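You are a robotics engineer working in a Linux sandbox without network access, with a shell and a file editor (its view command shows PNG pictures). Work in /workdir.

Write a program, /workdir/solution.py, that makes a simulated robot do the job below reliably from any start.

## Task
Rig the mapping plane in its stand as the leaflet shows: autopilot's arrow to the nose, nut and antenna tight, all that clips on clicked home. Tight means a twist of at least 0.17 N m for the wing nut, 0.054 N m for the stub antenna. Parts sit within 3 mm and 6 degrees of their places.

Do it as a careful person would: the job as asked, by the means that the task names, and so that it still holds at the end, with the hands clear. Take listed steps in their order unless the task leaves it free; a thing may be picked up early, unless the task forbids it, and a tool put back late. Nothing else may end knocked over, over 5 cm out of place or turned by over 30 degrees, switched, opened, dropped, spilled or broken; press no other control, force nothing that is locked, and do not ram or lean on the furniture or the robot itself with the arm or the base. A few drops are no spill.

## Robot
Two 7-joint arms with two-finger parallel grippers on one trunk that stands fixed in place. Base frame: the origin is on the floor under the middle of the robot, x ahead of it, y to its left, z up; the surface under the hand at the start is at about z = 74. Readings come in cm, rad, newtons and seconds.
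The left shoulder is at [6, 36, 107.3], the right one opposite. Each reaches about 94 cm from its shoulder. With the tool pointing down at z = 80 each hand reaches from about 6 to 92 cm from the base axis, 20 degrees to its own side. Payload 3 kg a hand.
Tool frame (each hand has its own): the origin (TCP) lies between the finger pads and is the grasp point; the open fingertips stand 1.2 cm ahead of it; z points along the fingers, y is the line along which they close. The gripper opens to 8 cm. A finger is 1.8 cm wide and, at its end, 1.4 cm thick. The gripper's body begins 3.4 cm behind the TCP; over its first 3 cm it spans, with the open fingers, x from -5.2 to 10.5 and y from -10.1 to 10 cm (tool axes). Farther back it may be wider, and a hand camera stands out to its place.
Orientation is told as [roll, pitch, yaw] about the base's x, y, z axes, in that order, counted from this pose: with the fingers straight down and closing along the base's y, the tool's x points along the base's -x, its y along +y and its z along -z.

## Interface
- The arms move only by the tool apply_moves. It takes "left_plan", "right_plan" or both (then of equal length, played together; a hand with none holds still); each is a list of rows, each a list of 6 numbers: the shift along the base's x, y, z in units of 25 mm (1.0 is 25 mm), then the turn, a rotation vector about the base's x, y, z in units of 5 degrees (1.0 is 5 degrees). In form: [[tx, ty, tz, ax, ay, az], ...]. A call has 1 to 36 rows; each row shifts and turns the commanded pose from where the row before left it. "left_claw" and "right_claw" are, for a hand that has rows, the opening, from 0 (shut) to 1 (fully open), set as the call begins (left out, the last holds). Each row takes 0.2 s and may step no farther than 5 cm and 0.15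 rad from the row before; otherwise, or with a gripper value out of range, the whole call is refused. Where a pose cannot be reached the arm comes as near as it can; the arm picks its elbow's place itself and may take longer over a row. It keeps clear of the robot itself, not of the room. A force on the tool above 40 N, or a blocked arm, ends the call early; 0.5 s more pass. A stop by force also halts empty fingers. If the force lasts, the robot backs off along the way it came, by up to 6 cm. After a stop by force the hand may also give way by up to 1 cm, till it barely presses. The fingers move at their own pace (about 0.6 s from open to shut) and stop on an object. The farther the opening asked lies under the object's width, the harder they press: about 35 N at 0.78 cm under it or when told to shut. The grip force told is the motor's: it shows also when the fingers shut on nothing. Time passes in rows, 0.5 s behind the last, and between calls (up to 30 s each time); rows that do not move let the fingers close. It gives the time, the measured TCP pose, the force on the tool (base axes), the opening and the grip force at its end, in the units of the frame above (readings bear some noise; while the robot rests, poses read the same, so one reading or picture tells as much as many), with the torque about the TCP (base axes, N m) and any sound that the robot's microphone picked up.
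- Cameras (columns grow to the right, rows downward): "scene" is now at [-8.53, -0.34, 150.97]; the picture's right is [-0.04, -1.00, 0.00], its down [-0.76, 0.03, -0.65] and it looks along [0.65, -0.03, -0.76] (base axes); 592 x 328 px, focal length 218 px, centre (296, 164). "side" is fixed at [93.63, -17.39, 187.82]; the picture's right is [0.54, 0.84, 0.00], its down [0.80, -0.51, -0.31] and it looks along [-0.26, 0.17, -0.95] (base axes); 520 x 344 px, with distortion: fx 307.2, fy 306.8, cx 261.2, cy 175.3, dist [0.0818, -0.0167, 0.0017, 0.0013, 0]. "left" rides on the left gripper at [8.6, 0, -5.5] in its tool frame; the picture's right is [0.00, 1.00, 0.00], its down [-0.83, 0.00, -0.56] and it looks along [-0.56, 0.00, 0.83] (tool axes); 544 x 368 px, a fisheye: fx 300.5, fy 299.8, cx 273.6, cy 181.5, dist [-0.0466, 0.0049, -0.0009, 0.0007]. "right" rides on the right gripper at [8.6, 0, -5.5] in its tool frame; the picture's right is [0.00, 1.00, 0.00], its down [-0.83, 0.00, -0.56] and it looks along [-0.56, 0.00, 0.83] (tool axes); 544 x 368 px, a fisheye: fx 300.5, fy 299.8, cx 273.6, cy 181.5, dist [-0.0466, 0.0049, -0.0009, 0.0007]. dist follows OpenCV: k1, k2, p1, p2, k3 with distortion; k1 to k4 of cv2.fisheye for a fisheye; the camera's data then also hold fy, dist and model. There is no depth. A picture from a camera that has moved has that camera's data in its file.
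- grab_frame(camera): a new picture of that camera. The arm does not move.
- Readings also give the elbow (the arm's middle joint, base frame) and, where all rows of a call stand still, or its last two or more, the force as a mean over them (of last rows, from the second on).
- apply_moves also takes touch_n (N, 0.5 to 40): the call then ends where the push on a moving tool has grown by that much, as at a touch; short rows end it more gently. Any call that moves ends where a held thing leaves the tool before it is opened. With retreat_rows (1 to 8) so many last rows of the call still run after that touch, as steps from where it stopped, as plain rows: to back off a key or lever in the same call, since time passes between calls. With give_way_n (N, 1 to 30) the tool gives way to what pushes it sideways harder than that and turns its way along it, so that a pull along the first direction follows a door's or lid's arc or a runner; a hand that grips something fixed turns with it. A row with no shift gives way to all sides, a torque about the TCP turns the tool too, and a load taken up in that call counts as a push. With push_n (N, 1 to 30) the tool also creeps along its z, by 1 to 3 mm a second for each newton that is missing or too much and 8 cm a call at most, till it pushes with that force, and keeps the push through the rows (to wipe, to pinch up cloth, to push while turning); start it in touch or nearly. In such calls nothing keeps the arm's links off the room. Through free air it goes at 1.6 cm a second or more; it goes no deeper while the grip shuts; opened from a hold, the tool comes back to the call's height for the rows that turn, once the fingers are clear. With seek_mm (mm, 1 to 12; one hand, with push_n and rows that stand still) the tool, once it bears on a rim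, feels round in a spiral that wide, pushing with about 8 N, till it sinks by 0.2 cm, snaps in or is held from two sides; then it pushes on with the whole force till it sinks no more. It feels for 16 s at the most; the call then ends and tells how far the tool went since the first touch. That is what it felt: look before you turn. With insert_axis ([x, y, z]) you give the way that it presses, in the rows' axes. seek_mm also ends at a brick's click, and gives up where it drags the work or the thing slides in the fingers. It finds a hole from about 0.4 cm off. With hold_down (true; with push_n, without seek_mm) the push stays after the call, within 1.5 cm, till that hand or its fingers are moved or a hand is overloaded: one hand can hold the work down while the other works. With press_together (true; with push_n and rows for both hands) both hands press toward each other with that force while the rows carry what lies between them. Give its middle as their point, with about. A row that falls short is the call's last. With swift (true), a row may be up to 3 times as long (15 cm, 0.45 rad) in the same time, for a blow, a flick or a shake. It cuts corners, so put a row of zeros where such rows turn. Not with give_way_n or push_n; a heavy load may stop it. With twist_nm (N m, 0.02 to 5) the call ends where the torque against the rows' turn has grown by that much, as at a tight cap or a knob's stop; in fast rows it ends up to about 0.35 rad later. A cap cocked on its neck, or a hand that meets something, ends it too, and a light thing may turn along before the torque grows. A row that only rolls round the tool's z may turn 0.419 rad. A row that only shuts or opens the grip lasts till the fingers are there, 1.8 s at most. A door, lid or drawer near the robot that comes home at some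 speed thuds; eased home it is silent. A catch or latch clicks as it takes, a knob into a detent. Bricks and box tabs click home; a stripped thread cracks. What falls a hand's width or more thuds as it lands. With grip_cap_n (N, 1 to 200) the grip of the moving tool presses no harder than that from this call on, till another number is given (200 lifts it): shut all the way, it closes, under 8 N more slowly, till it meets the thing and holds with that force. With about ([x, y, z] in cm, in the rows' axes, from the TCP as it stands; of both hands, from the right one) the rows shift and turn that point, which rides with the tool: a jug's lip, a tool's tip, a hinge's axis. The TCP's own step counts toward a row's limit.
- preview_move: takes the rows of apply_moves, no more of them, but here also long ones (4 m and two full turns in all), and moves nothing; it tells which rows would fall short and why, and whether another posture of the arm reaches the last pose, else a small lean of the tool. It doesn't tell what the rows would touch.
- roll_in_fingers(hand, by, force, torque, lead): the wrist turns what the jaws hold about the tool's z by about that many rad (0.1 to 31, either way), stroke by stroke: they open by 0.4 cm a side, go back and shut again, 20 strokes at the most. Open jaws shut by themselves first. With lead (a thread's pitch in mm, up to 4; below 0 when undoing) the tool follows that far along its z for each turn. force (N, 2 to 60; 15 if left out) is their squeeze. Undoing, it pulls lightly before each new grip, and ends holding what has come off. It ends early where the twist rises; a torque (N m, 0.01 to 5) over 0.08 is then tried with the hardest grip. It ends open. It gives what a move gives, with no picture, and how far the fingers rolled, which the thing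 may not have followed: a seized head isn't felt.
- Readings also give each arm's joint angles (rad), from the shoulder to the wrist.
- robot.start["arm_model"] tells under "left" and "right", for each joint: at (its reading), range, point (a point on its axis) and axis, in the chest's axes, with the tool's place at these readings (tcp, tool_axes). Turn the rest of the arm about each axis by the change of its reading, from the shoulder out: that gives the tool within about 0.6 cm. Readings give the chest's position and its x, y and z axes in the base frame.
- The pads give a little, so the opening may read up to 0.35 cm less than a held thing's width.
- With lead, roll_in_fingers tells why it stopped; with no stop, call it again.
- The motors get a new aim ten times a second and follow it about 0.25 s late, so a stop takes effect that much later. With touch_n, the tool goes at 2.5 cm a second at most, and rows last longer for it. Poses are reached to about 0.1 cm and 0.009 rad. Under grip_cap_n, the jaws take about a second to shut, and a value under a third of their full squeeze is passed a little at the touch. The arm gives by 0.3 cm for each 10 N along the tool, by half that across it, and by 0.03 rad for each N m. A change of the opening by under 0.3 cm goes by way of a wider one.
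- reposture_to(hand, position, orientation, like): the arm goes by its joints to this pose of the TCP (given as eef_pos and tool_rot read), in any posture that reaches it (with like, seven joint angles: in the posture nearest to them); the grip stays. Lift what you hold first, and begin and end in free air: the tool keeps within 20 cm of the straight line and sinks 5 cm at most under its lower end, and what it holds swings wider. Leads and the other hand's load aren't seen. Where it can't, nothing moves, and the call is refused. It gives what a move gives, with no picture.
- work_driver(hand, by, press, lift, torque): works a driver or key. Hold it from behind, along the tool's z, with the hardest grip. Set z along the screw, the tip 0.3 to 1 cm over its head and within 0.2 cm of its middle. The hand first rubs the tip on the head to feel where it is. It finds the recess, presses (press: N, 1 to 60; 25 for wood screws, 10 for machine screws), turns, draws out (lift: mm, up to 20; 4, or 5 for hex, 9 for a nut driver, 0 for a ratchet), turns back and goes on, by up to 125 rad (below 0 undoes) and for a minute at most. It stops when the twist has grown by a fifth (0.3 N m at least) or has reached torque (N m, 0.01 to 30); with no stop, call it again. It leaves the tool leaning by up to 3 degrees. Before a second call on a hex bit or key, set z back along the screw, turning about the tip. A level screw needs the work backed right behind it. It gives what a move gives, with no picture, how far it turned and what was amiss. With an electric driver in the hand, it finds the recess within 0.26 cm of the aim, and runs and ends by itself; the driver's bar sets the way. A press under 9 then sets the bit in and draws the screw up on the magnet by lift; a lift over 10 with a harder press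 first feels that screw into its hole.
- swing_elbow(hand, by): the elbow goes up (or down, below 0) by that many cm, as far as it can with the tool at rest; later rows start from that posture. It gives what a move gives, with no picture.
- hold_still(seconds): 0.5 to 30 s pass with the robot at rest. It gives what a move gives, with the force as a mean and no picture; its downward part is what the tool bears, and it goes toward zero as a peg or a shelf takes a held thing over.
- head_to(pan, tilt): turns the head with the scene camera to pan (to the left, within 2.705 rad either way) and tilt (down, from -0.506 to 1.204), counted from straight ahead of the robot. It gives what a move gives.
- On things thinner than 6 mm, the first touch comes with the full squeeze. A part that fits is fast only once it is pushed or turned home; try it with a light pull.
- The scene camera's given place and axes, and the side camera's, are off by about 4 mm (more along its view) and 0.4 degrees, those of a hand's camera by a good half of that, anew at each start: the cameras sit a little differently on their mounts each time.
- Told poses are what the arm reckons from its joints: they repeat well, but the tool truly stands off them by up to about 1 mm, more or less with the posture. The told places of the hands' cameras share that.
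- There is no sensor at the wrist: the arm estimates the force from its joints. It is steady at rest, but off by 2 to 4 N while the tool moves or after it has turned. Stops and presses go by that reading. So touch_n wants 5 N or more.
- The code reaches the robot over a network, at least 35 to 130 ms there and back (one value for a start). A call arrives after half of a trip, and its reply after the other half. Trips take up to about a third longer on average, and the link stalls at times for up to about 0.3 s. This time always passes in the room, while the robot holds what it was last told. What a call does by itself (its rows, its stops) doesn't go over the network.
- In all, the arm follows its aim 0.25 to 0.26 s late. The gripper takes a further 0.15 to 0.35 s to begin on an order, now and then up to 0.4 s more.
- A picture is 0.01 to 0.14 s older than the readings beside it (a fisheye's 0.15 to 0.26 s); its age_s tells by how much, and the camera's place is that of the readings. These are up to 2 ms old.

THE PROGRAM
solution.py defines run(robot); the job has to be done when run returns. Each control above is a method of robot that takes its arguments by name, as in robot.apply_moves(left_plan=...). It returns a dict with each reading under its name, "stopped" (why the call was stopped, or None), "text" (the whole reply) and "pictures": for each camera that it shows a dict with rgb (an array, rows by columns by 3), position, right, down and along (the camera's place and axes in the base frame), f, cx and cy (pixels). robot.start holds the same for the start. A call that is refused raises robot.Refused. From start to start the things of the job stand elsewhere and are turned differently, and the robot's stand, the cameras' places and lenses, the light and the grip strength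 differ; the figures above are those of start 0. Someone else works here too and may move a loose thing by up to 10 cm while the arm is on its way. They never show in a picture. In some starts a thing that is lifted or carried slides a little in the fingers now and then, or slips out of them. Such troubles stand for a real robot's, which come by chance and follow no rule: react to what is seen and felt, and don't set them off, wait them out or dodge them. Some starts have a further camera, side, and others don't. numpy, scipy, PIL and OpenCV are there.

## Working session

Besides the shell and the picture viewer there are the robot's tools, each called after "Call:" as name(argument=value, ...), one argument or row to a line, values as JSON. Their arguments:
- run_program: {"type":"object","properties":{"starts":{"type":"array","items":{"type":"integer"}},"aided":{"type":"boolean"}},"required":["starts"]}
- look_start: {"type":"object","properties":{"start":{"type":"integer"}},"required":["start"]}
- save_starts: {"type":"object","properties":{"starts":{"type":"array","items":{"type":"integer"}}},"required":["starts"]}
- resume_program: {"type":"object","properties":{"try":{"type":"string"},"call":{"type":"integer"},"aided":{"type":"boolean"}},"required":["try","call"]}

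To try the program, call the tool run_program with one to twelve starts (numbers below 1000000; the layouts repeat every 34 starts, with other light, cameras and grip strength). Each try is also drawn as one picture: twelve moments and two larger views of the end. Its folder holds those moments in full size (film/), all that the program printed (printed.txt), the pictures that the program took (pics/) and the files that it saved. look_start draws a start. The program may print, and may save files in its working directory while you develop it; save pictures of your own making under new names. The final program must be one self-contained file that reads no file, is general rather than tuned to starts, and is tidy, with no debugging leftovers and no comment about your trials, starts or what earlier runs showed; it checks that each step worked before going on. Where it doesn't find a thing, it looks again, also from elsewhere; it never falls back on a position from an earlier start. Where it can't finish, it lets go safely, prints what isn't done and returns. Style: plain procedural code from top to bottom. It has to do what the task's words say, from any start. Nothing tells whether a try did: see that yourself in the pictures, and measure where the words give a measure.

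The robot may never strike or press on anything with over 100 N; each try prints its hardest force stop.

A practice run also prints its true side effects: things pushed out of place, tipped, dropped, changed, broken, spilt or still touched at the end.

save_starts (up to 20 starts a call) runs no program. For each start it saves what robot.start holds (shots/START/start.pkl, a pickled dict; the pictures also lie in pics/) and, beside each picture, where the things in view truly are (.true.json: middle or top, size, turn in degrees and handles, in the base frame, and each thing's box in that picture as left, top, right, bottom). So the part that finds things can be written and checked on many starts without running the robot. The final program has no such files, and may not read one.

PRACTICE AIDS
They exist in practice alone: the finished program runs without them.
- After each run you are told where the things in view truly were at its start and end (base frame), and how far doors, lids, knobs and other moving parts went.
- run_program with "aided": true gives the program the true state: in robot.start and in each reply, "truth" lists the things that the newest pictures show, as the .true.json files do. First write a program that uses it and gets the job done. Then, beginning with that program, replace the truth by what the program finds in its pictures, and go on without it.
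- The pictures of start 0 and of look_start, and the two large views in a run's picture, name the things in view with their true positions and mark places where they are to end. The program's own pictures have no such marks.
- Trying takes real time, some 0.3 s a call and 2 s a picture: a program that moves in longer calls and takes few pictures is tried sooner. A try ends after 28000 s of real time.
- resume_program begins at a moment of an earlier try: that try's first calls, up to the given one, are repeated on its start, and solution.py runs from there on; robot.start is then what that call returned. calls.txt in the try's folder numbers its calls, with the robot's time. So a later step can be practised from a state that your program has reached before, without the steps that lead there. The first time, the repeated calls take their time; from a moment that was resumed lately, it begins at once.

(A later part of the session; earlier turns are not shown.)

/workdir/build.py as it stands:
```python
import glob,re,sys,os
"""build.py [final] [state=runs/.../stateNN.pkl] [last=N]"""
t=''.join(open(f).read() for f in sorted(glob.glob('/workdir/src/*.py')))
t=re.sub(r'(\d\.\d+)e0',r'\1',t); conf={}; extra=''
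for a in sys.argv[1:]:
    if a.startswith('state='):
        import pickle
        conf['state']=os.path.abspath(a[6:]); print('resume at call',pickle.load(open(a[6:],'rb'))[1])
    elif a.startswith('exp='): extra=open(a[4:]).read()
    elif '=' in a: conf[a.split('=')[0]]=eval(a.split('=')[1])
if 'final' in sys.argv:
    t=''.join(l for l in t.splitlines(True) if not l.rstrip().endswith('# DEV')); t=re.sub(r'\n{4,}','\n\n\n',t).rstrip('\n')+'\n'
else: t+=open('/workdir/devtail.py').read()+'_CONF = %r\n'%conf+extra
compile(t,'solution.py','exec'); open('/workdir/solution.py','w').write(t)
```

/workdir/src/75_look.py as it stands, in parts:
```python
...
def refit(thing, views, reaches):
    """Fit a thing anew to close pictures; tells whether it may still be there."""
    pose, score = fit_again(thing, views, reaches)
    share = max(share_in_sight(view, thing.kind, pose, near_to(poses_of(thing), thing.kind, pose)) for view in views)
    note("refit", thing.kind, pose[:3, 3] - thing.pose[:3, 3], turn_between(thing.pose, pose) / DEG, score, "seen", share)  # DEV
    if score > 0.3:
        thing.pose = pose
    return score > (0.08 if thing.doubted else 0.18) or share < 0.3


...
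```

```bash
cd /workdir && sed -n 310,328p runs/029_start5/log.txt | cut -c1-330; echo; sed -n 735,756p runs/029_start5/log.txt | cut -c1-330; echo; sed -n 448,463p runs/029_start7/log.txt | cut -c1-330; tail -5 runs/029_start5/printed.txt | cut -c1-300
```

```text
slide pod left [-9.00 0.00 0.00] entry [-0.00 0.00 0.00] 0.00 tilt 26.67
  #222 435s r 16 [36.81 -49.95 111.92] F [1.5 -4.2 1.1] w 3.01 G0
joints off [0.76 -0.18 -0.60 -0.02 -0.46 0.12 0.43]
  #223 437s r reposture_to [37.05 -50.00 111.99] F [2.2 -4.3 2.2] w 3.01 G0
  #224 443s l 21 claw=0.0 [44.88 -17.02 91.17] F [-5.0 -1.1 -1.3] w 0.00 G19
joints off [-0.45 0.07 0.53 -0.03 -0.28 0.15 0.15]
  #225 444s l reposture_to [44.84 -17.07 91.01] F [-4.8 -0.6 -1.3] w 0.00 G20
  view 74
refit pod [0.07 0.18 -0.00] [0.00 -0.00 -0.21] 0.79 seen 0.47
  #227 446s l 6 [45.01 -16.90 81.99] F [-5.6 0.0 -0.9] w 0.00 G20
  view 75
refit pod [0.00 -0.04 -0.00] [0.00 -0.00 0.42] 0.77 seen 0.47
  #229 448s l 6 touch_n=11 [44.97 -16.99 79.57] F [1.6 0.2 0.2] w 0.00 G20
  #230 450s l 15 touch_n=6 [44.95 -17.00 79.04] F [-0.6 -0.4 0.6] w 0.00 G19 | row 8 (left): touch
  #231 452s l 6 push_n=7 [43.44 -16.98 79.08] F [-1.1 -1.3 0.8] w 0.00 G19 | row 6 (left): the force on the tool passed its limit at 40 N (the readings are from after the stop); the commanded pose is now the measured one
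  #232 456s l 16 touch_n=12 [35.96 -16.99 79.48] F [1.3 0.9 0.8] w 0.00 G0
TROUBLE stopped in row 6 (left hand): the force on the tool passed its limit at 40 N (the readings are from after the stop); the commanded pose is now the measured one
  #233 458s l 2 grip_cap_n=200 claw=0.07 [36.01 -16.97 79.48] F [1.0 0.3 1.1] w 0.59 G0
  #234 459s l 6 [35.98 -17.01 89.96] F [0.1 -1.0 0.1] w 0.59 G0

slide tailplane right [6.89 -16.63 0.00] entry [0.00 -0.00 0.00] 0.00 tilt 0.00
  #527 1099s l 18 [37.02 50.15 111.98] F [4.5 -0.3 1.0] w 1.95 G0
  #528 1103s r 17 claw=0.0 [62.31 -8.91 87.91] F [4.5 -6.6 3.5] w 0.00 G19
  view 161
refit tailplane [-0.02 -0.02 -0.01] [-0.07 0.06 0.11] 0.83 seen 1.00
  #530 1105s r 6 [62.35 -8.95 78.95] F [3.1 -7.1 4.3] w 0.00 G18
  view 162
refit tailplane [-0.01 0.01 -0.01] [-0.03 0.05 -0.09] 0.76 seen 1.00
  #532 1107s r 6 touch_n=11 [62.32 -9.00 76.51] F [-0.9 0.1 0.4] w 0.00 G19
  #533 1110s r 15 touch_n=6 [62.37 -8.93 76.05] F [1.1 -0.3 -1.3] w 0.00 G18 | row 9 (right): touch
  #534 1112s r 6 push_n=7 [63.04 -10.43 76.06] F [-0.3 2.3 5.8] w 0.00 G19
  #535 1113s r 6 push_n=7 [63.75 -12.27 76.06] F [-0.7 2.4 6.2] w 0.00 G19
  #536 1115s r 5 push_n=7 [64.36 -13.84 76.05] F [-1.0 2.0 8.4] w 0.00 G18
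  #537 1117s r 6 push_n=7 [65.06 -15.61 76.04] F [-0.7 3.0 7.5] w 0.00 G18
  #538 1119s r 6 push_n=7 [65.71 -17.29 76.06] F [0.4 3.4 6.6] w 0.00 G18
  #539 1120s r 6 push_n=7 [66.44 -18.84 76.05] F [-1.7 4.0 8.1] w 0.00 G18
  #540 1122s r 6 push_n=7 [66.85 -20.20 76.06] F [0.9 -0.2 -0.5] w 0.00 G1 | row 6 (right): the force on the tool passed its limit at 40 N (the readings are from after the stop); the commanded pose is now the measured one
  #541 1125s r 13 touch_n=12 [69.11 -25.58 76.47] F [0.0 0.3 0.1] w 0.00 G0
TROUBLE stopped in row 6 (right hand): the force on the tool passed its limit at 40 N (the readings are from after the stop); the commanded pose is now the measured one
  #542 1127s r 2 grip_cap_n=200 claw=0.07 [69.10 -25.58 76.46] F [0.3 -0.2 -0.2] w 0.59 G0
  #543 1129s r 7 [69.07 -25.59 89.93] F [0.5 0.2 -0.9] w 0.59 G0
  #544 1131s r 6 claw=1.0 [67.53 -20.26 95.55] F [0.6 0.9 -1.1] w 8.00 G0

slide nut right [3.70 -1.53 0.00] entry [0.00 -0.00 0.00] 0.00 tilt 23.34
  #314 614s r 27 claw=0.0 [69.94 -10.45 89.82] F [5.8 -1.7 -3.7] w 0.00 G24
joints off [0.32 0.07 -0.51 -0.02 0.37 0.09 -0.16]
  #315 616s r reposture_to [70.04 -10.49 89.85] F [4.0 -2.0 -3.1] w 0.00 G24
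  view 96
refit nut [-0.14 0.04 0.02] [-0.05 0.07 0.03] 0.88 seen 0.59
  #317 617s r 6 [69.82 -10.41 80.88] F [5.2 -2.0 -2.8] w 0.00 G24
  view 97
refit nut [-0.00 0.01 0.02] [-0.10 0.04 0.03] 0.88 seen 0.59
  #319 619s r 6 touch_n=11 [69.88 -10.41 78.53] F [-1.5 0.4 0.2] w 0.00 G24
  #320 623s r 15 touch_n=6 [69.84 -10.40 77.27] F [0.4 0.0 0.2] w 0.00 G24 | row 14 (right): touch
  #321 624s r 4 push_n=7 [71.01 -10.97 77.25] F [1.3 -0.1 3.1] w 1.42 G0 | row 4 (right): the force on the tool passed its limit at 40 N (the readings are from after the stop); the commanded pose is now the measured one
  #322 626s r 9 touch_n=12 [73.47 -11.87 78.28] F [-1.5 -0.8 -0.4] w 0.00 G0
TROUBLE stopped in row 4 (right hand): the force on the tool passed its limit at 40 N (the readings are from after the stop); the commanded pose is now the measured one
  #323 628s r 2 grip_cap_n=200 claw=0.07 [73.48 -11.86 78.37] F [-0.9 -1.0 -1.0] w 0.61 G0
  #324 630s r 6 [73.54 -11.80 90.00] F [0.1 0.2 -1.4] w 0.61 G0
The plane is rigged.
```

```bash
cd /workdir && cp -r src src_bak7 && sed -i 's/or share < 0.3$/or share < 0.4/' src/75_look.py && grep -n "share < 0" src/75_look.py && python build.py && cat dev.py | head -20 && (timeout 560 python sim.py 18 17 20 27 0 1 2 3 4 5 6 7 8 9 10 11 12 > simA.txt 2>&1 & timeout 560 python sim.py 13 14 15 16 19 21 22 23 24 25 26 28 29 30 31 32 33 > simB.txt 2>&1; wait; cat simA.txt simB.txt)
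```

```text
169:    return score > (0.08 if thing.doubted else 0.18) or share < 0.4
import os
os.environ['OPENBLAS_NUM_THREADS']='1'
import glob,pickle,re,sys,time,numpy as np,cv2
from meas import stack,frame,gam
np.set_printoptions(precision=3,suppress=True,linewidth=170)
def source(upto='99'):
    return ''.join(open(f).read() for f in sorted(glob.glob('/workdir/src/*.py')) if os.path.basename(f)[:2]<=upto)
open('/tmp/_all.py','w').write(source()); exec(compile(source(),'/tmp/_all.py','exec'))
def tool_of(st,h):
    T=np.eye(4); T[:3,:3]=Rotation.from_euler('xyz',st[h+'_tool_rot']).as_matrix()@np.diag([-1.,1,-1]); T[:3,3]=st[h+'_eef_pos']; return T
def mkview(c,mount=None):
    h=c['hand']; T=tool_of(c['state'],h)
    v=Record(image=c['rgb'],tool=T,pose=T@(MOUNT if mount is None else mount[h]),lens=[float(x) for x in (c['f'],c['fy'],c['cx'],c['cy'],*c['dist'])],fingers=finger_poses(c['state'][h+'_gripper_width']),hand=h,state=c['state'],tag=c.get('tag'),load=[])
    v.table=table_colour(v.image)
    return v
def loadviews(path,mount=None): return [mkview(c,mount) for c in pickle.load(open(glob.glob(f'/workdir/runs/{path}*/shots.pkl')[0],'rb'))]
def overlay(view,items,size=400,others=(),box=None,g=0.7,pad=12):
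    cs=[c for c in (edge_cues(view,k,p,others,3) for k,p in items) if c]
    if not cs and box is None: return np.zeros((10,10,3),np.uint8)
    if box is None:
18: [battery t8] [SLIDE tailplane 4 o0  t20] [clamp t8] [nut t0] [tailplane t36] [pod t16] [winglet t8] [winglet t8] [antenna t0] [servo t0] [fin t0] [servo t16] [pod t26] tailplane(21.8 t36 L11) antenna(2.7 t0 L1) 24s
17: [autopilot t8] [winglet t0] [winglet t0] [SLIDE tailplane 6 o0  t27] [hatch t16] [nut t37 ASKEW 0.9[1.  0.  0.2] f0.6] [servo t31 ASKEW 1.2[0.2 1.  0.2] f1.1] [clamp t16] [servo t0] [tailplane t24] [fin t0] [pod t20] tailplane(19.7 t41 L9) antenna(2.4 t0 L2) 104s
20: [SLIDE tailplane 6 o0  t16] [fin t16] [winglet t0] [winglet t0] [servo t8] [clamp t16] [nut t36] [servo t16] [pod t14] [tailplane t8] tailplane(12.0 t36 L4) [antenna t24] 44s
27: [autopilot t24] [antenna t24] [SLIDE clamp 4 o0  t27] [red wing t0] [SLIDE tailplane 6 o0  t16] [pod t16] [clamp t30] [winglet t8] [winglet t8] [servo t30] [tailplane t16] tailplane(19.8 t41 L9) [fin t8] antenna(2.5 t0 L1) 88s
0: [servo t0] [winglet t16] [winglet t0] [antenna t8] [fin t8] [tailplane t16] tailplane(4.6 t24 L0) 12s
1: [nut t16] [servo t8] [fin t0] [winglet t0] [winglet t8] [antenna t24] [clamp t0] [pod t22] 9s
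2: [camera t8] [servo t36 ASKEW 3.4[ 0.9  0.3 -0.3] f1.3] [winglet t0] [winglet t0] [antenna t0] [clamp t16] [fin t8] 9s
3: [servo t26 ASKEW 0.8[0.  1.  0.2] f1.1] [nut t0] [pod t36] [winglet t0] [winglet t8] [fin t0] [antenna t36] 11s
4: [hatch t46] [SLIDE clamp 6 o0  t20] [nut t24] [winglet t16] [antenna t0] [fin t0] [pod t21] 63s
5: [winglet t0 ASKEW 0.4[-0.2  1.   0. ] f3.9] [servo t16 ASKEW 0.8[0.9 0.3 0. ] f1.2] [clamp t0] [servo t24] [pod t24] [winglet t0] [antenna t0] [nut t16] 17s
6: [servo t0 ASKEW 0.8[-0.3  0.9  0. ] f1.2] [clamp t16] [winglet t16] [antenna t0] [fin t8] [winglet t0] 17s
7: [camera t41] [clamp t8] [nut t30] [servo t54] [pod t14] [fin t8] [winglet t0] [servo t30] [pod t14] [tailplane t16] 17s
8: [clamp t0] [nut t8] [servo t41] [tailplane t0] [pod t12] [fin t0] [winglet t0] [antenna t24] 16s
9: [battery t0] [clamp t24] [SLIDE tailplane 6 o0  t0] [nut t24] [servo t0] [winglet t0] [antenna t24] 41s
10: [clamp t16] [pod t16] [pod t22] [fin t0] [winglet t8] [antenna t8] 11s
11: [SLIDE tailplane 9 o0  t0] [SLIDE clamp 2 o0  t0] [servo t16] [pod t30] [clamp t8] [winglet t0] [winglet t8] [antenna t24] [nut t16] 31s
12: [battery t0 ASKEW 0.0[0. 1. 0.] f2.2] [winglet t10 ASKEW 2.0[0.5 0.9 0.2] f3.7] [pod t24] [fin t8] [winglet t0] [tailplane t0] 17s
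13: [SLIDE clamp 4 o0  t8] [clamp t8] [fin t0] [winglet t0] [antenna t0] 31s
14: [battery t24 ASKEW 0.4[-1.   0.2  0. ] f2.2] [autopilot t8] [pod t30] [winglet t16] [winglet t0] [antenna t8] [clamp t16] [servo t30] [fin t0] [tailplane t41] 14s
15: [battery t19 ASKEW 2.0[-0.5  0.9  0.2] f1.8] [autopilot t41] [SLIDE pod 13 o0  t20] [winglet t0 ASKEW 0.8[0.3 0.9 0. ] f3.9] [nut t0] [servo t0 ASKEW 0.8[-0.3  0.9  0. ] f1.2] [red wing t0] [SLIDE tailplane 6 o0  t0] [pod t0] [winglet t8] [antenna t16] [pod t30] [tailplane t8] 72s
16: [autopilot t0 ASKEW 1.4[-0.2  1.   0. ] f2.6] [clamp t16] [servo t46] [pod t0] [winglet t0] [nut t16] [pod t21] [fin t8] 14s
19: [camera t13 ASKEW 0.8[ 0.   1.  -0.2] f1.9] [SLIDE clamp 7 o0  t16] [clamp t24] [servo t8] [tailplane t8] [fin t0] [winglet t0] [servo t24] [pod t12] 23s
21: [camera t8] [nut t0] [pod t16] [fin t8] [winglet t0] [winglet t0] [clamp t30] [servo t30] [tailplane t36] 15s
22: [winglet t16 ASKEW 1.2[0.5 0.9 0. ] f3.9] [clamp t8] [servo t24] [winglet t8] [antenna t16] [pod t12] 10s
23: [battery t54] [green wing t0] [fin t30 ASKEW 1.6[0.6 0.8 0. ] f6.4] [winglet t0] [winglet t8] [antenna t16] [servo t0] [tailplane t24] fin(4.7 t36 L0) 22s
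24: [winglet t8 ASKEW 0.8[0.3 0.9 0. ] f3.9] [servo t36 ASKEW 0.8[-0.3  0.9  0. ] f1.2] [SLIDE tailplane 4 o0  t0] [pod t30] [fin t0] [winglet t0] [nut t24] antenna(2.6 t0 L1) 24s
25: [clamp t8] [nut t36] [servo t16] [winglet t0] [antenna t8] [fin t0] 8s
26: [battery t10 ASKEW 0.8[0.  1.  0.2] f1.9] [servo t10 ASKEW 2.2[ 1.   0.2 -0.2] f1.5] [nut t16] [fin t0] [winglet t0] [antenna t30] 12s
28: [SLIDE tailplane 6 o0  t0] [servo t8 ASKEW 1.4[1.  0.2 0. ] f1.7] [clamp t0] [fin t0] [winglet t8] [winglet t8] [antenna t0] [servo t36] 15s
29: [battery t19 ASKEW 1.6[-0.9  0.3 -0.2] f1.7] [winglet t10 ASKEW 2.0[-0.5  0.9  0.2] f3.7] [servo t16] [winglet t0] [antenna t8] 9s
30: [winglet t10 ASKEW 0.8[0.  1.  0.2] f3.9] [SLIDE servo 7 o0  t37] [clamp t24] [nut t16] [pod t8] [servo t16] 20s
31: [camera t41] [hatch t8] [clamp t24] [winglet t0 ASKEW 1.2[0.5 0.9 0. ] f3.9] [servo t0] [tailplane t0] [fin t8] [antenna t24] 10s
32: [autopilot t8] [servo t16] [tailplane t8] [fin t0] [winglet t8] [antenna t8] [clamp t0] [nut t16] [pod t21] [winglet t8] 50s
33: [servo t0] [pod t16] [winglet t0] [winglet t0] [antenna t0] [clamp t16] [tailplane t24] 15s
```

```bash
cd /workdir && python build.py final && awk 'length>120' solution.py | wc -l && grep -n -E "DEV|note\(|DEBUG" solution.py | head; wc -l solution.py; python -m pyflakes solution.py 2>&1 | head
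```

```text
0
2278 solution.py
python3.13: No module named pyflakes
```

Call:
run_program(
  starts=[31,33,38,41,66,69,79,80,81,82,83,188],
)

```text
start 31: the program ran to its end; ended at 1235 s after 596 calls; force stops 0; side effects: none; picture: runs/030_start31/film.png
truly, at the start (base frame, cm): plane battery middle [33.9, 23.9, 75.7], turned -48.0 degrees; mapping camera middle [37.8, 14.0, 75.7], turned 134.0 degrees; autopilot middle [42.5, 21.6, 75.6], turned -154.0 degrees; red-banded wing middle [61.0, -36.1, 76.7], turned -4.0 degrees; wing servo middle [26.5, 26.0, 75.4], turned 120.0 degrees; green-banded wing middle [33.2, 48.2, 76.7], turned -140.0 degrees; wing servo middle [62.6, 17.2, 75.4], turned 96.0 degrees; wing clamp middle [61.4, 26.9, 74.4], turned 142.0 degrees; tailplane middle [64.2, -22.9, 74.4], turned -175.0 degrees; bay hatch middle [83.2, 30.3, 75.6], turned -73.0 degrees; gps puck middle [31.6, 37.1, 74.7], turned 59.0 degrees; wing nut middle [70.3, 19.8, 74.7], turned 126.0 degrees; tail fin middle [58.8, -5.0, 78.1], turned 95.0 degrees; stub antenna middle [35.8, -47.4, 77.0], turned 107.0 degrees; motor pod middle [35.3, -11.7, 75.7], turned -177.0 degrees; motor pod middle [33.0, -28.3, 75.7], turned 91.0 degrees
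truly, at the end (base frame, cm): plane battery middle [34.9, 5.0, 80.1], turned -90.0 degrees; mapping camera middle [39.7, 5.0, 80.1], turned 91.0 degrees; autopilot middle [43.3, 5.0, 80.0], turned -90.0 degrees; red-banded wing middle [50.5, -9.3, 83.7], turned -90.0 degrees; wing servo middle [49.9, -11.6, 85.3], turned 90.0 degrees; green-banded wing middle [50.7, 19.2, 83.7], turned -90.0 degrees; wing servo middle [50.1, 21.5, 85.3], turned 89.0 degrees; wing clamp middle [50.6, 5.0, 84.2], turned 90.0 degrees; tailplane middle [66.5, 4.9, 82.4], turned -90.0 degrees; bay hatch middle [38.6, 5.0, 81.9], turned -90.0 degrees; gps puck middle [38.6, 5.0, 83.4], turned 59.0 degrees; wing nut middle [50.6, 5.0, 85.3], turned 98.0 degrees; tail fin middle [66.8, 4.9, 86.9], turned -90.0 degrees; stub antenna middle [58.4, 4.9, 85.8], turned 163.0 degrees; motor pod middle [48.3, 14.2, 85.6], turned -90.0 degrees; motor pod middle [48.2, -4.2, 85.6], turned -90.0 degrees
The plane is rigged.

start 33: the program ran to its end; ended at 1082 s after 507 calls; force stops 0; side effects: none; picture: runs/030_start33/film.png
truly, at the start (base frame, cm): plane battery middle [46.4, 10.8, 75.7], turned 97.0 degrees; mapping camera middle [52.4, 35.9, 75.7], turned 89.0 degrees; autopilot middle [51.7, 18.1, 75.6], turned 15.0 degrees; red-banded wing middle [58.1, -48.7, 76.0], turned -84.0 degrees; wing servo middle [40.1, 13.8, 75.4], turned -40.0 degrees; green-banded wing middle [54.0, 52.2, 76.0], turned -171.0 degrees; wing servo middle [69.1, 27.5, 75.4], turned -116.0 degrees; wing clamp middle [88.9, 27.8, 74.4], turned -21.0 degrees; tailplane middle [79.6, -15.3, 74.4], turned -71.0 degrees; bay hatch middle [73.3, 16.3, 75.6], turned 12.0 degrees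; gps puck middle [42.1, 26.0, 74.7], turned 137.0 degrees; wing nut middle [72.7, 37.7, 74.7], turned 161.0 degrees; tail fin middle [47.3, -36.4, 78.1], turned 97.0 degrees; stub antenna middle [70.2, -10.0, 77.0], turned -128.0 degrees; motor pod middle [39.6, -14.1, 75.7], turned 93.0 degrees; motor pod middle [57.4, -19.6, 75.7], turned 94.0 degrees
truly, at the end (base frame, cm): plane battery middle [44.8, 0.0, 80.1], turned 90.0 degrees; mapping camera middle [49.6, 0.0, 80.1], turned 90.0 degrees; autopilot middle [53.2, 0.0, 80.0], turned -90.0 degrees; red-banded wing middle [60.5, -14.3, 83.7], turned -90.0 degrees; wing servo middle [59.9, -16.5, 85.3], turned -90.0 degrees; green-banded wing middle [60.6, 14.2, 83.7], turned -90.0 degrees; wing servo middle [60.0, 16.5, 85.3], turned -91.0 degrees; wing clamp middle [60.5, 0.0, 84.2], turned -90.0 degrees; tailplane middle [76.6, 0.0, 82.4], turned -90.0 degrees; bay hatch middle [48.5, 0.0, 81.9], turned -90.0 degrees; gps puck middle [48.5, 0.0, 83.4], turned 79.0 degrees; wing nut middle [60.5, 0.0, 85.3], turned 115.0 degrees; tail fin middle [76.8, -0.1, 86.9], turned -90.0 degrees; stub antenna middle [68.3, 0.0, 85.8], turned -150.0 degrees; motor pod middle [58.2, -9.2, 85.6], turned -91.0 degrees; motor pod middle [58.2, 9.2, 85.6], turned -91.0 degrees
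The plane is rigged.

start 38: the program ran to its end; ended at 1491 s after 681 calls; force stops 0; side effects: none; picture: runs/030_start38/film.png
truly, at the start (base frame, cm): plane battery middle [41.9, 16.4, 75.7], turned -50.0 degrees; mapping camera middle [38.6, 9.0, 75.7], turned -29.0 degrees; autopilot middle [45.6, 26.8, 75.6], turned -81.0 degrees; red-banded wing middle [61.1, -48.0, 75.5], turned 89.0 degrees; wing servo middle [39.9, 29.9, 75.4], turned 77.0 degrees; green-banded wing middle [44.6, 43.8, 76.7], turned -8.0 degrees; wing servo middle [38.4, 24.9, 75.4], turned 21.0 degrees; wing clamp middle [91.3, 31.9, 74.4], turned -96.0 degrees; tailplane middle [79.6, -38.3, 74.4], turned -57.0 degrees; bay hatch middle [78.2, 17.1, 75.6], turned 0.0 degrees; gps puck middle [49.2, 14.3, 74.7], turned -119.0 degrees; wing nut middle [68.4, 10.7, 74.7], turned 90.0 degrees; tail fin middle [52.2, -9.9, 78.1], turned 165.0 degrees; stub antenna middle [67.3, -7.2, 77.0], turned 149.0 degrees; motor pod middle [42.7, -11.3, 75.7], turned -94.0 degrees; motor pod middle [46.2, -29.6, 75.7], turned 41.0 degrees
truly, at the end (base frame, cm): plane battery middle [44.8, 0.0, 80.1], turned -90.0 degrees; mapping camera middle [49.6, 0.1, 80.1], turned -90.0 degrees; autopilot middle [53.2, 0.1, 80.0], turned -90.0 degrees; red-banded wing middle [60.6, -14.2, 83.7], turned -90.0 degrees; wing servo middle [60.0, 16.6, 85.3], turned 90.0 degrees; green-banded wing middle [60.6, 14.3, 83.7], turned -90.0 degrees; wing servo middle [60.0, -16.4, 85.3], turned -90.0 degrees; wing clamp middle [60.5, 0.1, 84.2], turned 90.0 degrees; tailplane middle [76.5, 0.1, 82.4], turned -90.0 degrees; bay hatch middle [48.5, 0.1, 81.9], turned -90.0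 degrees; gps puck middle [48.5, 0.1, 83.4], turned -153.0 degrees; wing nut middle [60.5, 0.1, 85.3], turned 32.0 degrees; tail fin middle [76.8, 0.1, 86.9], turned -90.0 degrees; stub antenna middle [68.3, 0.1, 85.8], turned -135.0 degrees; motor pod middle [58.2, 9.3, 85.6], turned -91.0 degrees; motor pod middle [58.2, -9.1, 85.6], turned -90.0 degrees
The plane is rigged.

start 41: the program ran to its end; ended at 2093 s after 942 calls; force stops 0; side effects: none; picture: runs/030_start41/film.png
truly, at the start (base frame, cm): plane battery middle [47.9, 8.4, 75.7], turned -165.0 degrees; mapping camera middle [71.5, 5.7, 75.7], turned 76.0 degrees; autopilot middle [55.4, 14.8, 75.6], turned 164.0 degrees; red-banded wing middle [65.0, -50.6, 76.7], turned 141.0 degrees; wing servo middle [76.3, 6.4, 75.4], turned 92.0 degrees; green-banded wing middle [57.6, 36.1, 76.6], turned -106.0 degrees; wing servo middle [49.9, -13.2, 75.4], turned -106.0 degrees; wing clamp middle [76.4, 16.4, 74.4], turned 128.0 degrees; tailplane middle [89.0, -33.5, 74.4], turned 29.0 degrees; bay hatch middle [90.8, 31.3, 75.6], turned 133.0 degrees; wing nut middle [57.0, 5.2, 74.7], turned 3.0 degrees; tail fin middle [78.0, -14.0, 78.1], turned -27.0 degrees; stub antenna middle [47.5, -31.4, 77.0], turned -19.0 degrees; motor pod middle [59.9, -19.3, 75.7], turned -103.0 degrees; motor pod middle [44.5, -21.8, 75.7], turned 105.0 degrees; winglet middle [72.7, -21.2, 76.7], turned -114.0 degrees
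truly, at the end (base frame, cm): plane battery middle [49.9, -5.0, 80.1], turned -90.0 degrees; mapping camera middle [54.6, -5.0, 80.1], turned -90.0 degrees; autopilot middle [58.2, -5.0, 80.0], turned -90.0 degrees; red-banded wing middle [65.6, -19.2, 83.7], turned -90.0 degrees; wing servo middle [65.0, 11.5, 85.3], turned 90.0 degrees; green-banded wing middle [65.6, 9.3, 83.7], turned -90.0 degrees; wing servo middle [65.0, -21.5, 85.3], turned -90.0 degrees; wing clamp middle [65.5, -5.0, 84.2], turned 90.0 degrees; tailplane middle [81.6, -5.0, 82.4], turned -90.0 degrees; bay hatch middle [53.6, -4.9, 81.9], turned 90.0 degrees; gps puck middle [53.6, -4.9, 83.4], turned -136.0 degrees; wing nut middle [65.6, -5.0, 85.3], turned -87.0 degrees; tail fin middle [81.8, -5.0, 86.9], turned -90.0 degrees; stub antenna middle [73.4, -5.0, 85.8], turned -61.0 degrees; motor pod middle [63.2, 4.3, 85.6], turned -90.0 degrees; motor pod middle [63.2, -14.2, 85.6], turned -90.0 degrees
The plane is rigged.

start 66: the program ran to its end; ended at 1194 s after 544 calls; force stops 0; side effects: none; picture: runs/030_start66/film.png
truly, at the start (base frame, cm): plane battery middle [51.5, 27.5, 75.7], turned 82.0 degrees; mapping camera middle [46.2, 36.8, 75.7], turned 114.0 degrees; autopilot middle [46.6, 17.2, 75.6], turned 91.0 degrees; red-banded wing middle [72.1, -35.1, 76.1], turned -33.0 degrees; wing servo middle [71.8, 20.7, 75.4], turned -22.0 degrees; green-banded wing middle [60.5, 53.9, 76.6], turned -175.0 degrees; wing servo middle [36.9, 35.4, 75.4], turned 156.0 degrees; wing clamp middle [80.2, 27.8, 74.4], turned -16.0 degrees; tailplane middle [79.0, -17.2, 74.4], turned 1.0 degrees; bay hatch middle [66.5, 31.8, 75.6], turned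 16.0 degrees; gps puck middle [41.3, 22.5, 74.7], turned 143.0 degrees; wing nut middle [63.6, 43.3, 74.7], turned 70.0 degrees; tail fin middle [54.0, 1.5, 78.1], turned 153.0 degrees; stub antenna middle [70.8, -0.3, 77.0], turned 72.0 degrees; motor pod middle [42.6, -0.9, 75.7], turned -94.0 degrees; motor pod middle [46.3, -15.6, 75.7], turned -7.0 degrees
truly, at the end (base frame, cm): plane battery middle [44.9, 10.0, 80.1], turned 90.0 degrees; mapping camera middle [49.7, 10.0, 80.1], turned 90.0 degrees; autopilot middle [53.3, 10.0, 80.0], turned -90.0 degrees; red-banded wing middle [60.6, -4.3, 83.7], turned -90.0 degrees; wing servo middle [59.9, 26.5, 85.3], turned -90.0 degrees; green-banded wing middle [60.5, 24.2, 83.7], turned -90.0 degrees; wing servo middle [60.0, -6.5, 85.3], turned 90.0 degrees; wing clamp middle [60.6, 10.0, 84.2], turned -90.0 degrees; tailplane middle [76.6, 9.9, 82.4], turned -90.0 degrees; bay hatch middle [48.6, 10.0, 81.9], turned 89.0 degrees; gps puck middle [48.6, 10.0, 83.4], turned 117.0 degrees; wing nut middle [60.6, 10.0, 85.3], turned 36.0 degrees; tail fin middle [76.8, 10.0, 86.9], turned -90.0 degrees; stub antenna middle [68.4, 10.0, 85.8], turned -34.0 degrees; motor pod middle [58.2, 19.2, 85.6], turned -90.0 degrees; motor pod middle [58.2, 0.7, 85.6], turned -89.0 degrees
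The plane is rigged.

start 69: the program ran to its end; ended at 1165 s after 552 calls; force stops 0; side effects: none; picture: runs/030_start69/film.png
truly, at the start (base frame, cm): plane battery middle [39.4, 27.8, 75.7], turned 30.0 degrees; mapping camera middle [52.4, 20.3, 75.7], turned -76.0 degrees; autopilot middle [44.2, 6.8, 75.6], turned 10.0 degrees; red-banded wing middle [61.4, -56.1, 76.3], turned -123.0 degrees; wing servo middle [69.4, 10.6, 75.4], turned 124.0 degrees; green-banded wing middle [79.6, 41.1, 76.1], turned -169.0 degrees; wing servo middle [49.5, 29.8, 75.4], turned -97.0 degrees; wing clamp middle [79.2, 11.6, 74.4], turned 171.0 degrees; tailplane middle [78.3, -30.7, 74.4], turned -85.0 degrees; bay hatch middle [69.1, 21.9, 75.6], turned 15.0 degrees; gps puck middle [48.6, 12.6, 74.7], turned -85.0 degrees; wing nut middle [69.8, 5.0, 74.7], turned 76.0 degrees; tail fin middle [61.1, -34.9, 78.1], turned -78.0 degrees; stub antenna middle [65.4, -14.3, 77.0], turned -149.0 degrees; motor pod middle [40.5, -16.3, 75.7], turned 54.0 degrees; motor pod middle [42.0, -35.2, 75.7], turned -86.0 degrees
truly, at the end (base frame, cm): mapping camera middle [49.7, -5.0, 80.1], turned -91.0 degrees; autopilot middle [53.2, -5.0, 80.0], turned -90.0 degrees; red-banded wing middle [60.4, -19.2, 83.7], turned -90.0 degrees; wing servo middle [59.9, -21.4, 85.3], turned 90.0 degrees; green-banded wing middle [60.7, 9.3, 83.7], turned -90.0 degrees; wing servo middle [60.1, 11.5, 85.3], turned -90.0 degrees; wing clamp middle [60.6, -5.0, 84.2], turned 90.0 degrees; tailplane middle [76.5, -5.0, 82.4], turned -91.0 degrees; bay hatch middle [48.6, -5.0, 81.9], turned -90.0 degrees; gps puck middle [48.6, -5.0, 83.4], turned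 -79.0 degrees; wing nut middle [60.6, -5.0, 85.3], turned -24.0 degrees; tail fin middle [76.8, -5.0, 86.9], turned -91.0 degrees; stub antenna middle [68.4, -5.0, 85.8], turned 156.0 degrees; motor pod middle [58.3, 4.2, 85.6], turned -91.0 degrees; motor pod middle [58.1, -14.1, 85.6], turned -90.0 degrees; winglet middle [60.5, 21.6, 86.7], turned -90.0 degrees
The plane is rigged.

start 79: the program ran to its end; ended at 1503 s after 709 calls; force stops 0; side effects: none; picture: runs/030_start79/film.png
truly, at the start (base frame, cm): plane battery middle [49.0, 11.7, 75.7], turned -6.0 degrees; mapping camera middle [68.5, 5.6, 75.7], turned 116.0 degrees; autopilot middle [70.4, 22.4, 75.6], turned 170.0 degrees; red-banded wing middle [51.0, -49.5, 76.2], turned -8.0 degrees; wing servo middle [54.1, 20.2, 75.4], turned -159.0 degrees; green-banded wing middle [72.4, 36.9, 76.1], turned -11.0 degrees; wing servo middle [44.7, 26.8, 75.4], turned 156.0 degrees; wing clamp middle [71.3, -13.7, 74.4], turned -95.0 degrees; tailplane middle [80.0, -22.6, 74.4], turned -94.0 degrees; bay hatch middle [77.4, 19.1, 75.6], turned -2.0 degrees; gps puck middle [58.5, 47.6, 74.7], turned 68.0 degrees; wing nut middle [74.7, 5.7, 74.7], turned 82.0 degrees; tail fin middle [85.1, -43.4, 78.1], turned -21.0 degrees; stub antenna middle [63.6, -17.1, 77.0], turned -111.0 degrees; motor pod middle [40.8, -22.3, 75.7], turned -122.0 degrees; motor pod middle [56.4, -28.7, 75.7], turned 160.0 degrees
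truly, at the end (base frame, cm): plane battery middle [44.8, -5.0, 80.1], turned -90.0 degrees; mapping camera middle [49.6, -4.9, 80.1], turned -90.0 degrees; autopilot middle [53.2, -5.0, 80.0], turned -90.0 degrees; red-banded wing middle [60.6, -19.2, 83.7], turned -90.0 degrees; wing servo middle [60.1, -21.5, 85.3], turned 90.0 degrees; green-banded wing middle [60.5, 9.3, 83.7], turned -90.0 degrees; wing servo middle [59.9, 11.5, 85.3], turned 90.0 degrees; wing clamp middle [60.6, -4.9, 84.2], turned -90.0 degrees; tailplane middle [76.6, -4.9, 82.4], turned -90.0 degrees; bay hatch middle [48.6, -4.9, 81.9], turned -90.0 degrees; gps puck middle [48.6, -4.9, 83.4], turned 38.0 degrees; wing nut middle [60.6, -4.9, 85.3], turned 6.0 degrees; tail fin middle [76.8, -4.9, 86.9], turned -90.0 degrees; stub antenna middle [68.4, -4.9, 85.8], turned -128.0 degrees; motor pod middle [58.2, 4.3, 85.6], turned -90.0 degrees; motor pod middle [58.3, -14.1, 85.6], turned -91.0 degrees
The plane is rigged.

start 80: the program ran to its end; ended at 1267 s after 580 calls; force stops 0; side effects: none; picture: runs/030_start80/film.png
truly, at the start (base frame, cm): plane battery middle [55.0, 14.2, 75.7], turned 60.0 degrees; mapping camera middle [45.8, 19.5, 75.7], turned 65.0 degrees; autopilot middle [52.4, 20.9, 75.6], turned 177.0 degrees; red-banded wing middle [53.3, -45.6, 75.4], turned 113.0 degrees; wing servo middle [44.0, 14.2, 75.4], turned 168.0 degrees; green-banded wing middle [56.4, 55.9, 76.2], turned -48.0 degrees; wing servo middle [74.1, 20.3, 75.4], turned -82.0 degrees; wing clamp middle [83.5, 29.5, 74.4], turned -35.0 degrees; tailplane middle [75.5, -36.1, 74.4], turned 110.0 degrees; bay hatch middle [70.1, 32.1, 75.6], turned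 -29.0 degrees; gps puck middle [42.3, 31.9, 74.7], turned -164.0 degrees; wing nut middle [77.2, 48.4, 74.7], turned 119.0 degrees; tail fin middle [72.9, -5.6, 78.1], turned 81.0 degrees; stub antenna middle [75.6, -10.0, 77.0], turned -164.0 degrees; motor pod middle [53.9, -8.6, 75.7], turned 4.0 degrees; motor pod middle [44.1, -22.6, 75.7], turned 36.0 degrees
truly, at the end (base frame, cm): plane battery middle [44.8, 5.0, 80.1], turned 90.0 degrees; mapping camera middle [49.6, 5.0, 80.1], turned 90.0 degrees; autopilot middle [53.2, 5.0, 80.0], turned -90.0 degrees; red-banded wing middle [60.6, -9.2, 83.7], turned -90.0 degrees; wing servo middle [60.0, -11.5, 85.3], turned 90.0 degrees; green-banded wing middle [60.6, 19.3, 83.7], turned -90.0 degrees; wing servo middle [59.9, 21.5, 85.3], turned -90.0 degrees; wing clamp middle [60.6, 5.0, 84.2], turned 90.0 degrees; tailplane middle [76.5, 5.0, 82.4], turned -91.0 degrees; bay hatch middle [48.6, 5.0, 81.9], turned -90.0 degrees; gps puck middle [48.6, 5.0, 83.4], turned 175.0 degrees; wing nut middle [60.6, 5.0, 85.3], turned 79.0 degrees; tail fin middle [76.8, 5.0, 86.9], turned -90.0 degrees; stub antenna middle [68.4, 5.0, 85.8], turned -141.0 degrees; motor pod middle [58.2, 14.2, 85.6], turned -90.0 degrees; motor pod middle [58.2, -4.2, 85.6], turned -89.0 degrees
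The plane is rigged.

start 81: the program ran to its end; ended at 1131 s after 524 calls; force stops 0; side effects: none; picture: runs/030_start81/film.png
truly, at the start (base frame, cm): plane battery middle [40.5, 15.6, 75.7], turned 110.0 degrees; mapping camera middle [65.1, 22.9, 75.7], turned -109.0 degrees; autopilot middle [40.8, 33.1, 75.6], turned -13.0 degrees; red-banded wing middle [60.9, -48.8, 76.1], turned 83.0 degrees; wing servo middle [45.7, 21.7, 75.4], turned 161.0 degrees; green-banded wing middle [67.9, 46.2, 76.2], turned -70.0 degrees; wing servo middle [43.2, 46.6, 75.4], turned -170.0 degrees; wing clamp middle [54.8, 11.7, 74.4], turned -173.0 degrees; tailplane middle [80.1, -28.4, 74.4], turned -87.0 degrees; bay hatch middle [78.7, 12.5, 75.6], turned -2.0 degrees; gps puck middle [69.6, 13.7, 74.7], turned -25.0 degrees; wing nut middle [84.8, 27.1, 74.7], turned -102.0 degrees; tail fin middle [70.3, -27.6, 78.1], turned 45.0 degrees; stub antenna middle [55.7, -7.9, 77.0], turned -55.0 degrees; motor pod middle [43.4, -16.5, 75.7], turned 142.0 degrees; motor pod middle [41.3, -30.4, 75.7], turned 180.0 degrees
truly, at the end (base frame, cm): plane battery middle [44.9, 0.0, 80.1], turned 90.0 degrees; mapping camera middle [49.7, 0.0, 80.1], turned -90.0 degrees; autopilot middle [53.3, 0.0, 80.0], turned -90.0 degrees; red-banded wing middle [60.7, -14.2, 83.7], turned -89.0 degrees; wing servo middle [60.2, -16.5, 85.3], turned 91.0 degrees; green-banded wing middle [60.7, 14.2, 83.7], turned -90.0 degrees; wing servo middle [60.1, 16.5, 85.3], turned 90.0 degrees; wing clamp middle [60.6, 0.0, 84.2], turned -90.0 degrees; tailplane middle [76.6, 0.0, 82.4], turned -90.0 degrees; bay hatch middle [48.6, 0.0, 81.9], turned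 -90.0 degrees; gps puck middle [48.6, 0.0, 83.4], turned -67.0 degrees; wing nut middle [60.6, 0.0, 85.3], turned -150.0 degrees; tail fin middle [76.8, 0.0, 86.9], turned -90.0 degrees; stub antenna middle [68.4, 0.0, 85.8], turned -7.0 degrees; motor pod middle [58.3, 9.2, 85.6], turned -90.0 degrees; motor pod middle [58.3, -9.2, 85.6], turned -89.0 degrees
The plane is rigged.

start 82: the program ran to its end; ended at 1376 s after 633 calls; force stops 0; side effects: none; picture: runs/030_start82/film.png
truly, at the start (base frame, cm): plane battery middle [49.5, -15.3, 75.7], turned -127.0 degrees; mapping camera middle [49.9, 18.4, 75.7], turned 91.0 degrees; autopilot middle [42.7, 5.0, 75.6], turned 103.0 degrees; red-banded wing middle [43.9, -48.0, 76.1], turned -7.0 degrees; wing servo middle [74.3, 4.5, 75.4], turned -134.0 degrees; green-banded wing middle [43.1, 35.8, 76.1], turned 34.0 degrees; wing servo middle [64.5, 26.7, 75.4], turned -29.0 degrees; wing clamp middle [86.0, 21.5, 74.4], turned -60.0 degrees; tailplane middle [74.1, -28.2, 74.4], turned -85.0 degrees; bay hatch middle [66.1, 15.1, 75.6], turned -177.0 degrees; gps puck middle [42.9, 13.4, 74.7], turned -17.0 degrees; wing nut middle [76.4, 9.1, 74.7], turned 1.0 degrees; tail fin middle [70.9, -14.1, 78.1], turned -83.0 degrees; stub antenna middle [65.4, -12.3, 77.0], turned 80.0 degrees; motor pod middle [50.1, -29.9, 75.7], turned -7.0 degrees; motor pod middle [35.1, -20.1, 75.7], turned 150.0 degrees
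truly, at the end (base frame, cm): plane battery middle [39.9, -5.0, 80.1], turned -90.0 degrees; mapping camera middle [44.7, -5.0, 80.1], turned 90.0 degrees; autopilot middle [48.3, -5.0, 80.0], turned -90.0 degrees; red-banded wing middle [55.6, -19.2, 83.7], turned -90.0 degrees; wing servo middle [55.0, -21.4, 85.3], turned -90.0 degrees; green-banded wing middle [55.6, 9.3, 83.7], turned -90.0 degrees; wing servo middle [55.0, 11.5, 85.3], turned -90.0 degrees; wing clamp middle [55.6, -5.0, 84.2], turned -90.0 degrees; tailplane middle [71.6, -5.0, 82.4], turned -90.0 degrees; bay hatch middle [43.6, -5.0, 81.9], turned 90.0 degrees; gps puck middle [43.6, -5.0, 83.4], turned -54.0 degrees; wing nut middle [55.6, -5.0, 85.3], turned -86.0 degrees; tail fin middle [71.8, -5.0, 86.9], turned -89.0 degrees; stub antenna middle [63.4, -5.0, 85.8], turned 70.0 degrees; motor pod middle [53.2, -14.2, 85.6], turned -90.0 degrees; motor pod middle [53.2, 4.2, 85.6], turned -90.0 degrees
The plane is rigged.

start 83: the program ran to its end; ended at 1470 s after 692 calls; force stops 1, the hardest at 40 N; side effects: none; picture: runs/030_start83/film.png
truly, at the start (base frame, cm): plane battery middle [60.7, 18.9, 75.7], turned 97.0 degrees; mapping camera middle [36.1, 34.8, 75.7], turned 143.0 degrees; autopilot middle [47.0, 18.8, 75.6], turned -43.0 degrees; red-banded wing middle [71.9, -30.7, 76.1], turned 10.0 degrees; wing servo middle [76.8, 20.3, 75.4], turned 86.0 degrees; green-banded wing middle [51.1, 59.0, 76.0], turned -11.0 degrees; wing servo middle [33.3, 44.4, 75.4], turned 55.0 degrees; wing clamp middle [75.0, 45.2, 74.4], turned 128.0 degrees; tailplane middle [89.6, -16.5, 74.4], turned 22.0 degrees; bay hatch middle [73.4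, 30.7, 75.6], turned 2.0 degrees; gps puck middle [45.8, 36.1, 74.7], turned 129.0 degrees; wing nut middle [64.1, 36.2, 74.7], turned -91.0 degrees; tail fin middle [34.9, -18.5, 78.1], turned -23.0 degrees; stub antenna middle [65.7, 2.2, 77.0], turned 12.0 degrees; motor pod middle [52.9, -2.5, 75.7], turned 55.0 degrees; motor pod middle [37.0, -7.3, 75.7], turned 87.0 degrees
truly, at the end (base frame, cm): plane battery middle [39.8, 10.0, 80.1], turned 90.0 degrees; autopilot middle [48.1, 10.0, 80.0], turned -90.0 degrees; red-banded wing middle [55.4, -4.3, 83.7], turned -90.0 degrees; wing servo middle [54.8, -6.6, 85.3], turned 90.0 degrees; green-banded wing middle [55.4, 24.2, 83.7], turned -90.0 degrees; wing servo middle [54.8, 26.4, 85.3], turned 90.0 degrees; wing clamp middle [55.5, 10.0, 84.2], turned 90.0 degrees; tailplane middle [71.5, 9.8, 82.4], turned -90.0 degrees; bay hatch middle [43.5, 10.0, 81.9], turned -90.0 degrees; gps puck middle [43.5, 10.0, 83.4], turned 119.0 degrees; wing nut middle [55.5, 10.0, 85.3], turned -144.0 degrees; tail fin middle [71.7, 9.9, 86.9], turned -91.0 degrees; stub antenna middle [63.3, 9.9, 85.8], turned -11.0 degrees; motor pod middle [53.1, 19.1, 85.6], turned -89.0 degrees; motor pod middle [53.1, 0.7, 85.6], turned -90.0 degrees; winglet middle [55.2, -16.6, 86.7], turned -90.0 degrees
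The plane is rigged.

start 188: the program ran to its end; ended at 1273 s after 597 calls; force stops 0; side effects: none; picture: runs/030_start188/film.png
truly, at the start (base frame, cm): plane battery middle [77.4, 30.9, 75.7], turned -156.0 degrees; mapping camera middle [47.1, 18.1, 75.7], turned 55.0 degrees; autopilot middle [64.5, 31.6, 75.6], turned 25.0 degrees; red-banded wing middle [73.1, -46.6, 76.1], turned 13.0 degrees; wing servo middle [55.1, 8.4, 75.4], turned -88.0 degrees; green-banded wing middle [74.7, 44.7, 76.5], turned -171.0 degrees; wing servo middle [61.3, 25.1, 75.4], turned 2.0 degrees; wing clamp middle [61.3, 17.7, 74.4], turned -10.0 degrees; tailplane middle [88.7, -21.9, 74.4], turned -92.0 degrees; bay hatch middle [93.1, 24.7, 75.6], turned -74.0 degrees; gps puck middle [49.2, 27.1, 74.7], turned 160.0 degrees; wing nut middle [77.5, 13.0, 74.7], turned 127.0 degrees; tail fin middle [61.2, -16.2, 78.1], turned 179.0 degrees; stub antenna middle [66.4, -9.6, 77.0], turned 55.0 degrees; motor pod middle [52.2, -12.1, 75.7], turned 97.0 degrees; motor pod middle [60.0, -27.8, 75.7], turned -158.0 degrees
truly, at the end (base frame, cm): plane battery middle [54.7, 0.1, 80.1], turned 90.0 degrees; mapping camera middle [59.5, 0.0, 80.1], turned 90.0 degrees; autopilot middle [63.1, 0.0, 80.0], turned -90.0 degrees; red-banded wing middle [70.4, -14.3, 83.7], turned -90.0 degrees; wing servo middle [69.8, -16.5, 85.3], turned 90.0 degrees; green-banded wing middle [70.5, 14.2, 83.7], turned -90.0 degrees; wing servo middle [69.9, 16.5, 85.3], turned 90.0 degrees; wing clamp middle [70.4, 0.0, 84.2], turned -90.0 degrees; tailplane middle [86.4, -0.1, 82.4], turned -90.0 degrees; bay hatch middle [58.4, 0.0, 81.9], turned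 -90.0 degrees; gps puck middle [58.4, 0.0, 83.4], turned 102.0 degrees; wing nut middle [70.4, 0.0, 85.3], turned 82.0 degrees; tail fin middle [86.7, -0.1, 86.9], turned -90.0 degrees; stub antenna middle [78.2, -0.1, 85.8], turned 60.0 degrees; motor pod middle [68.1, 9.2, 85.6], turned -90.0 degrees; motor pod middle [68.1, -9.2, 85.6], turned -89.0 degrees
The plane is rigged.
```

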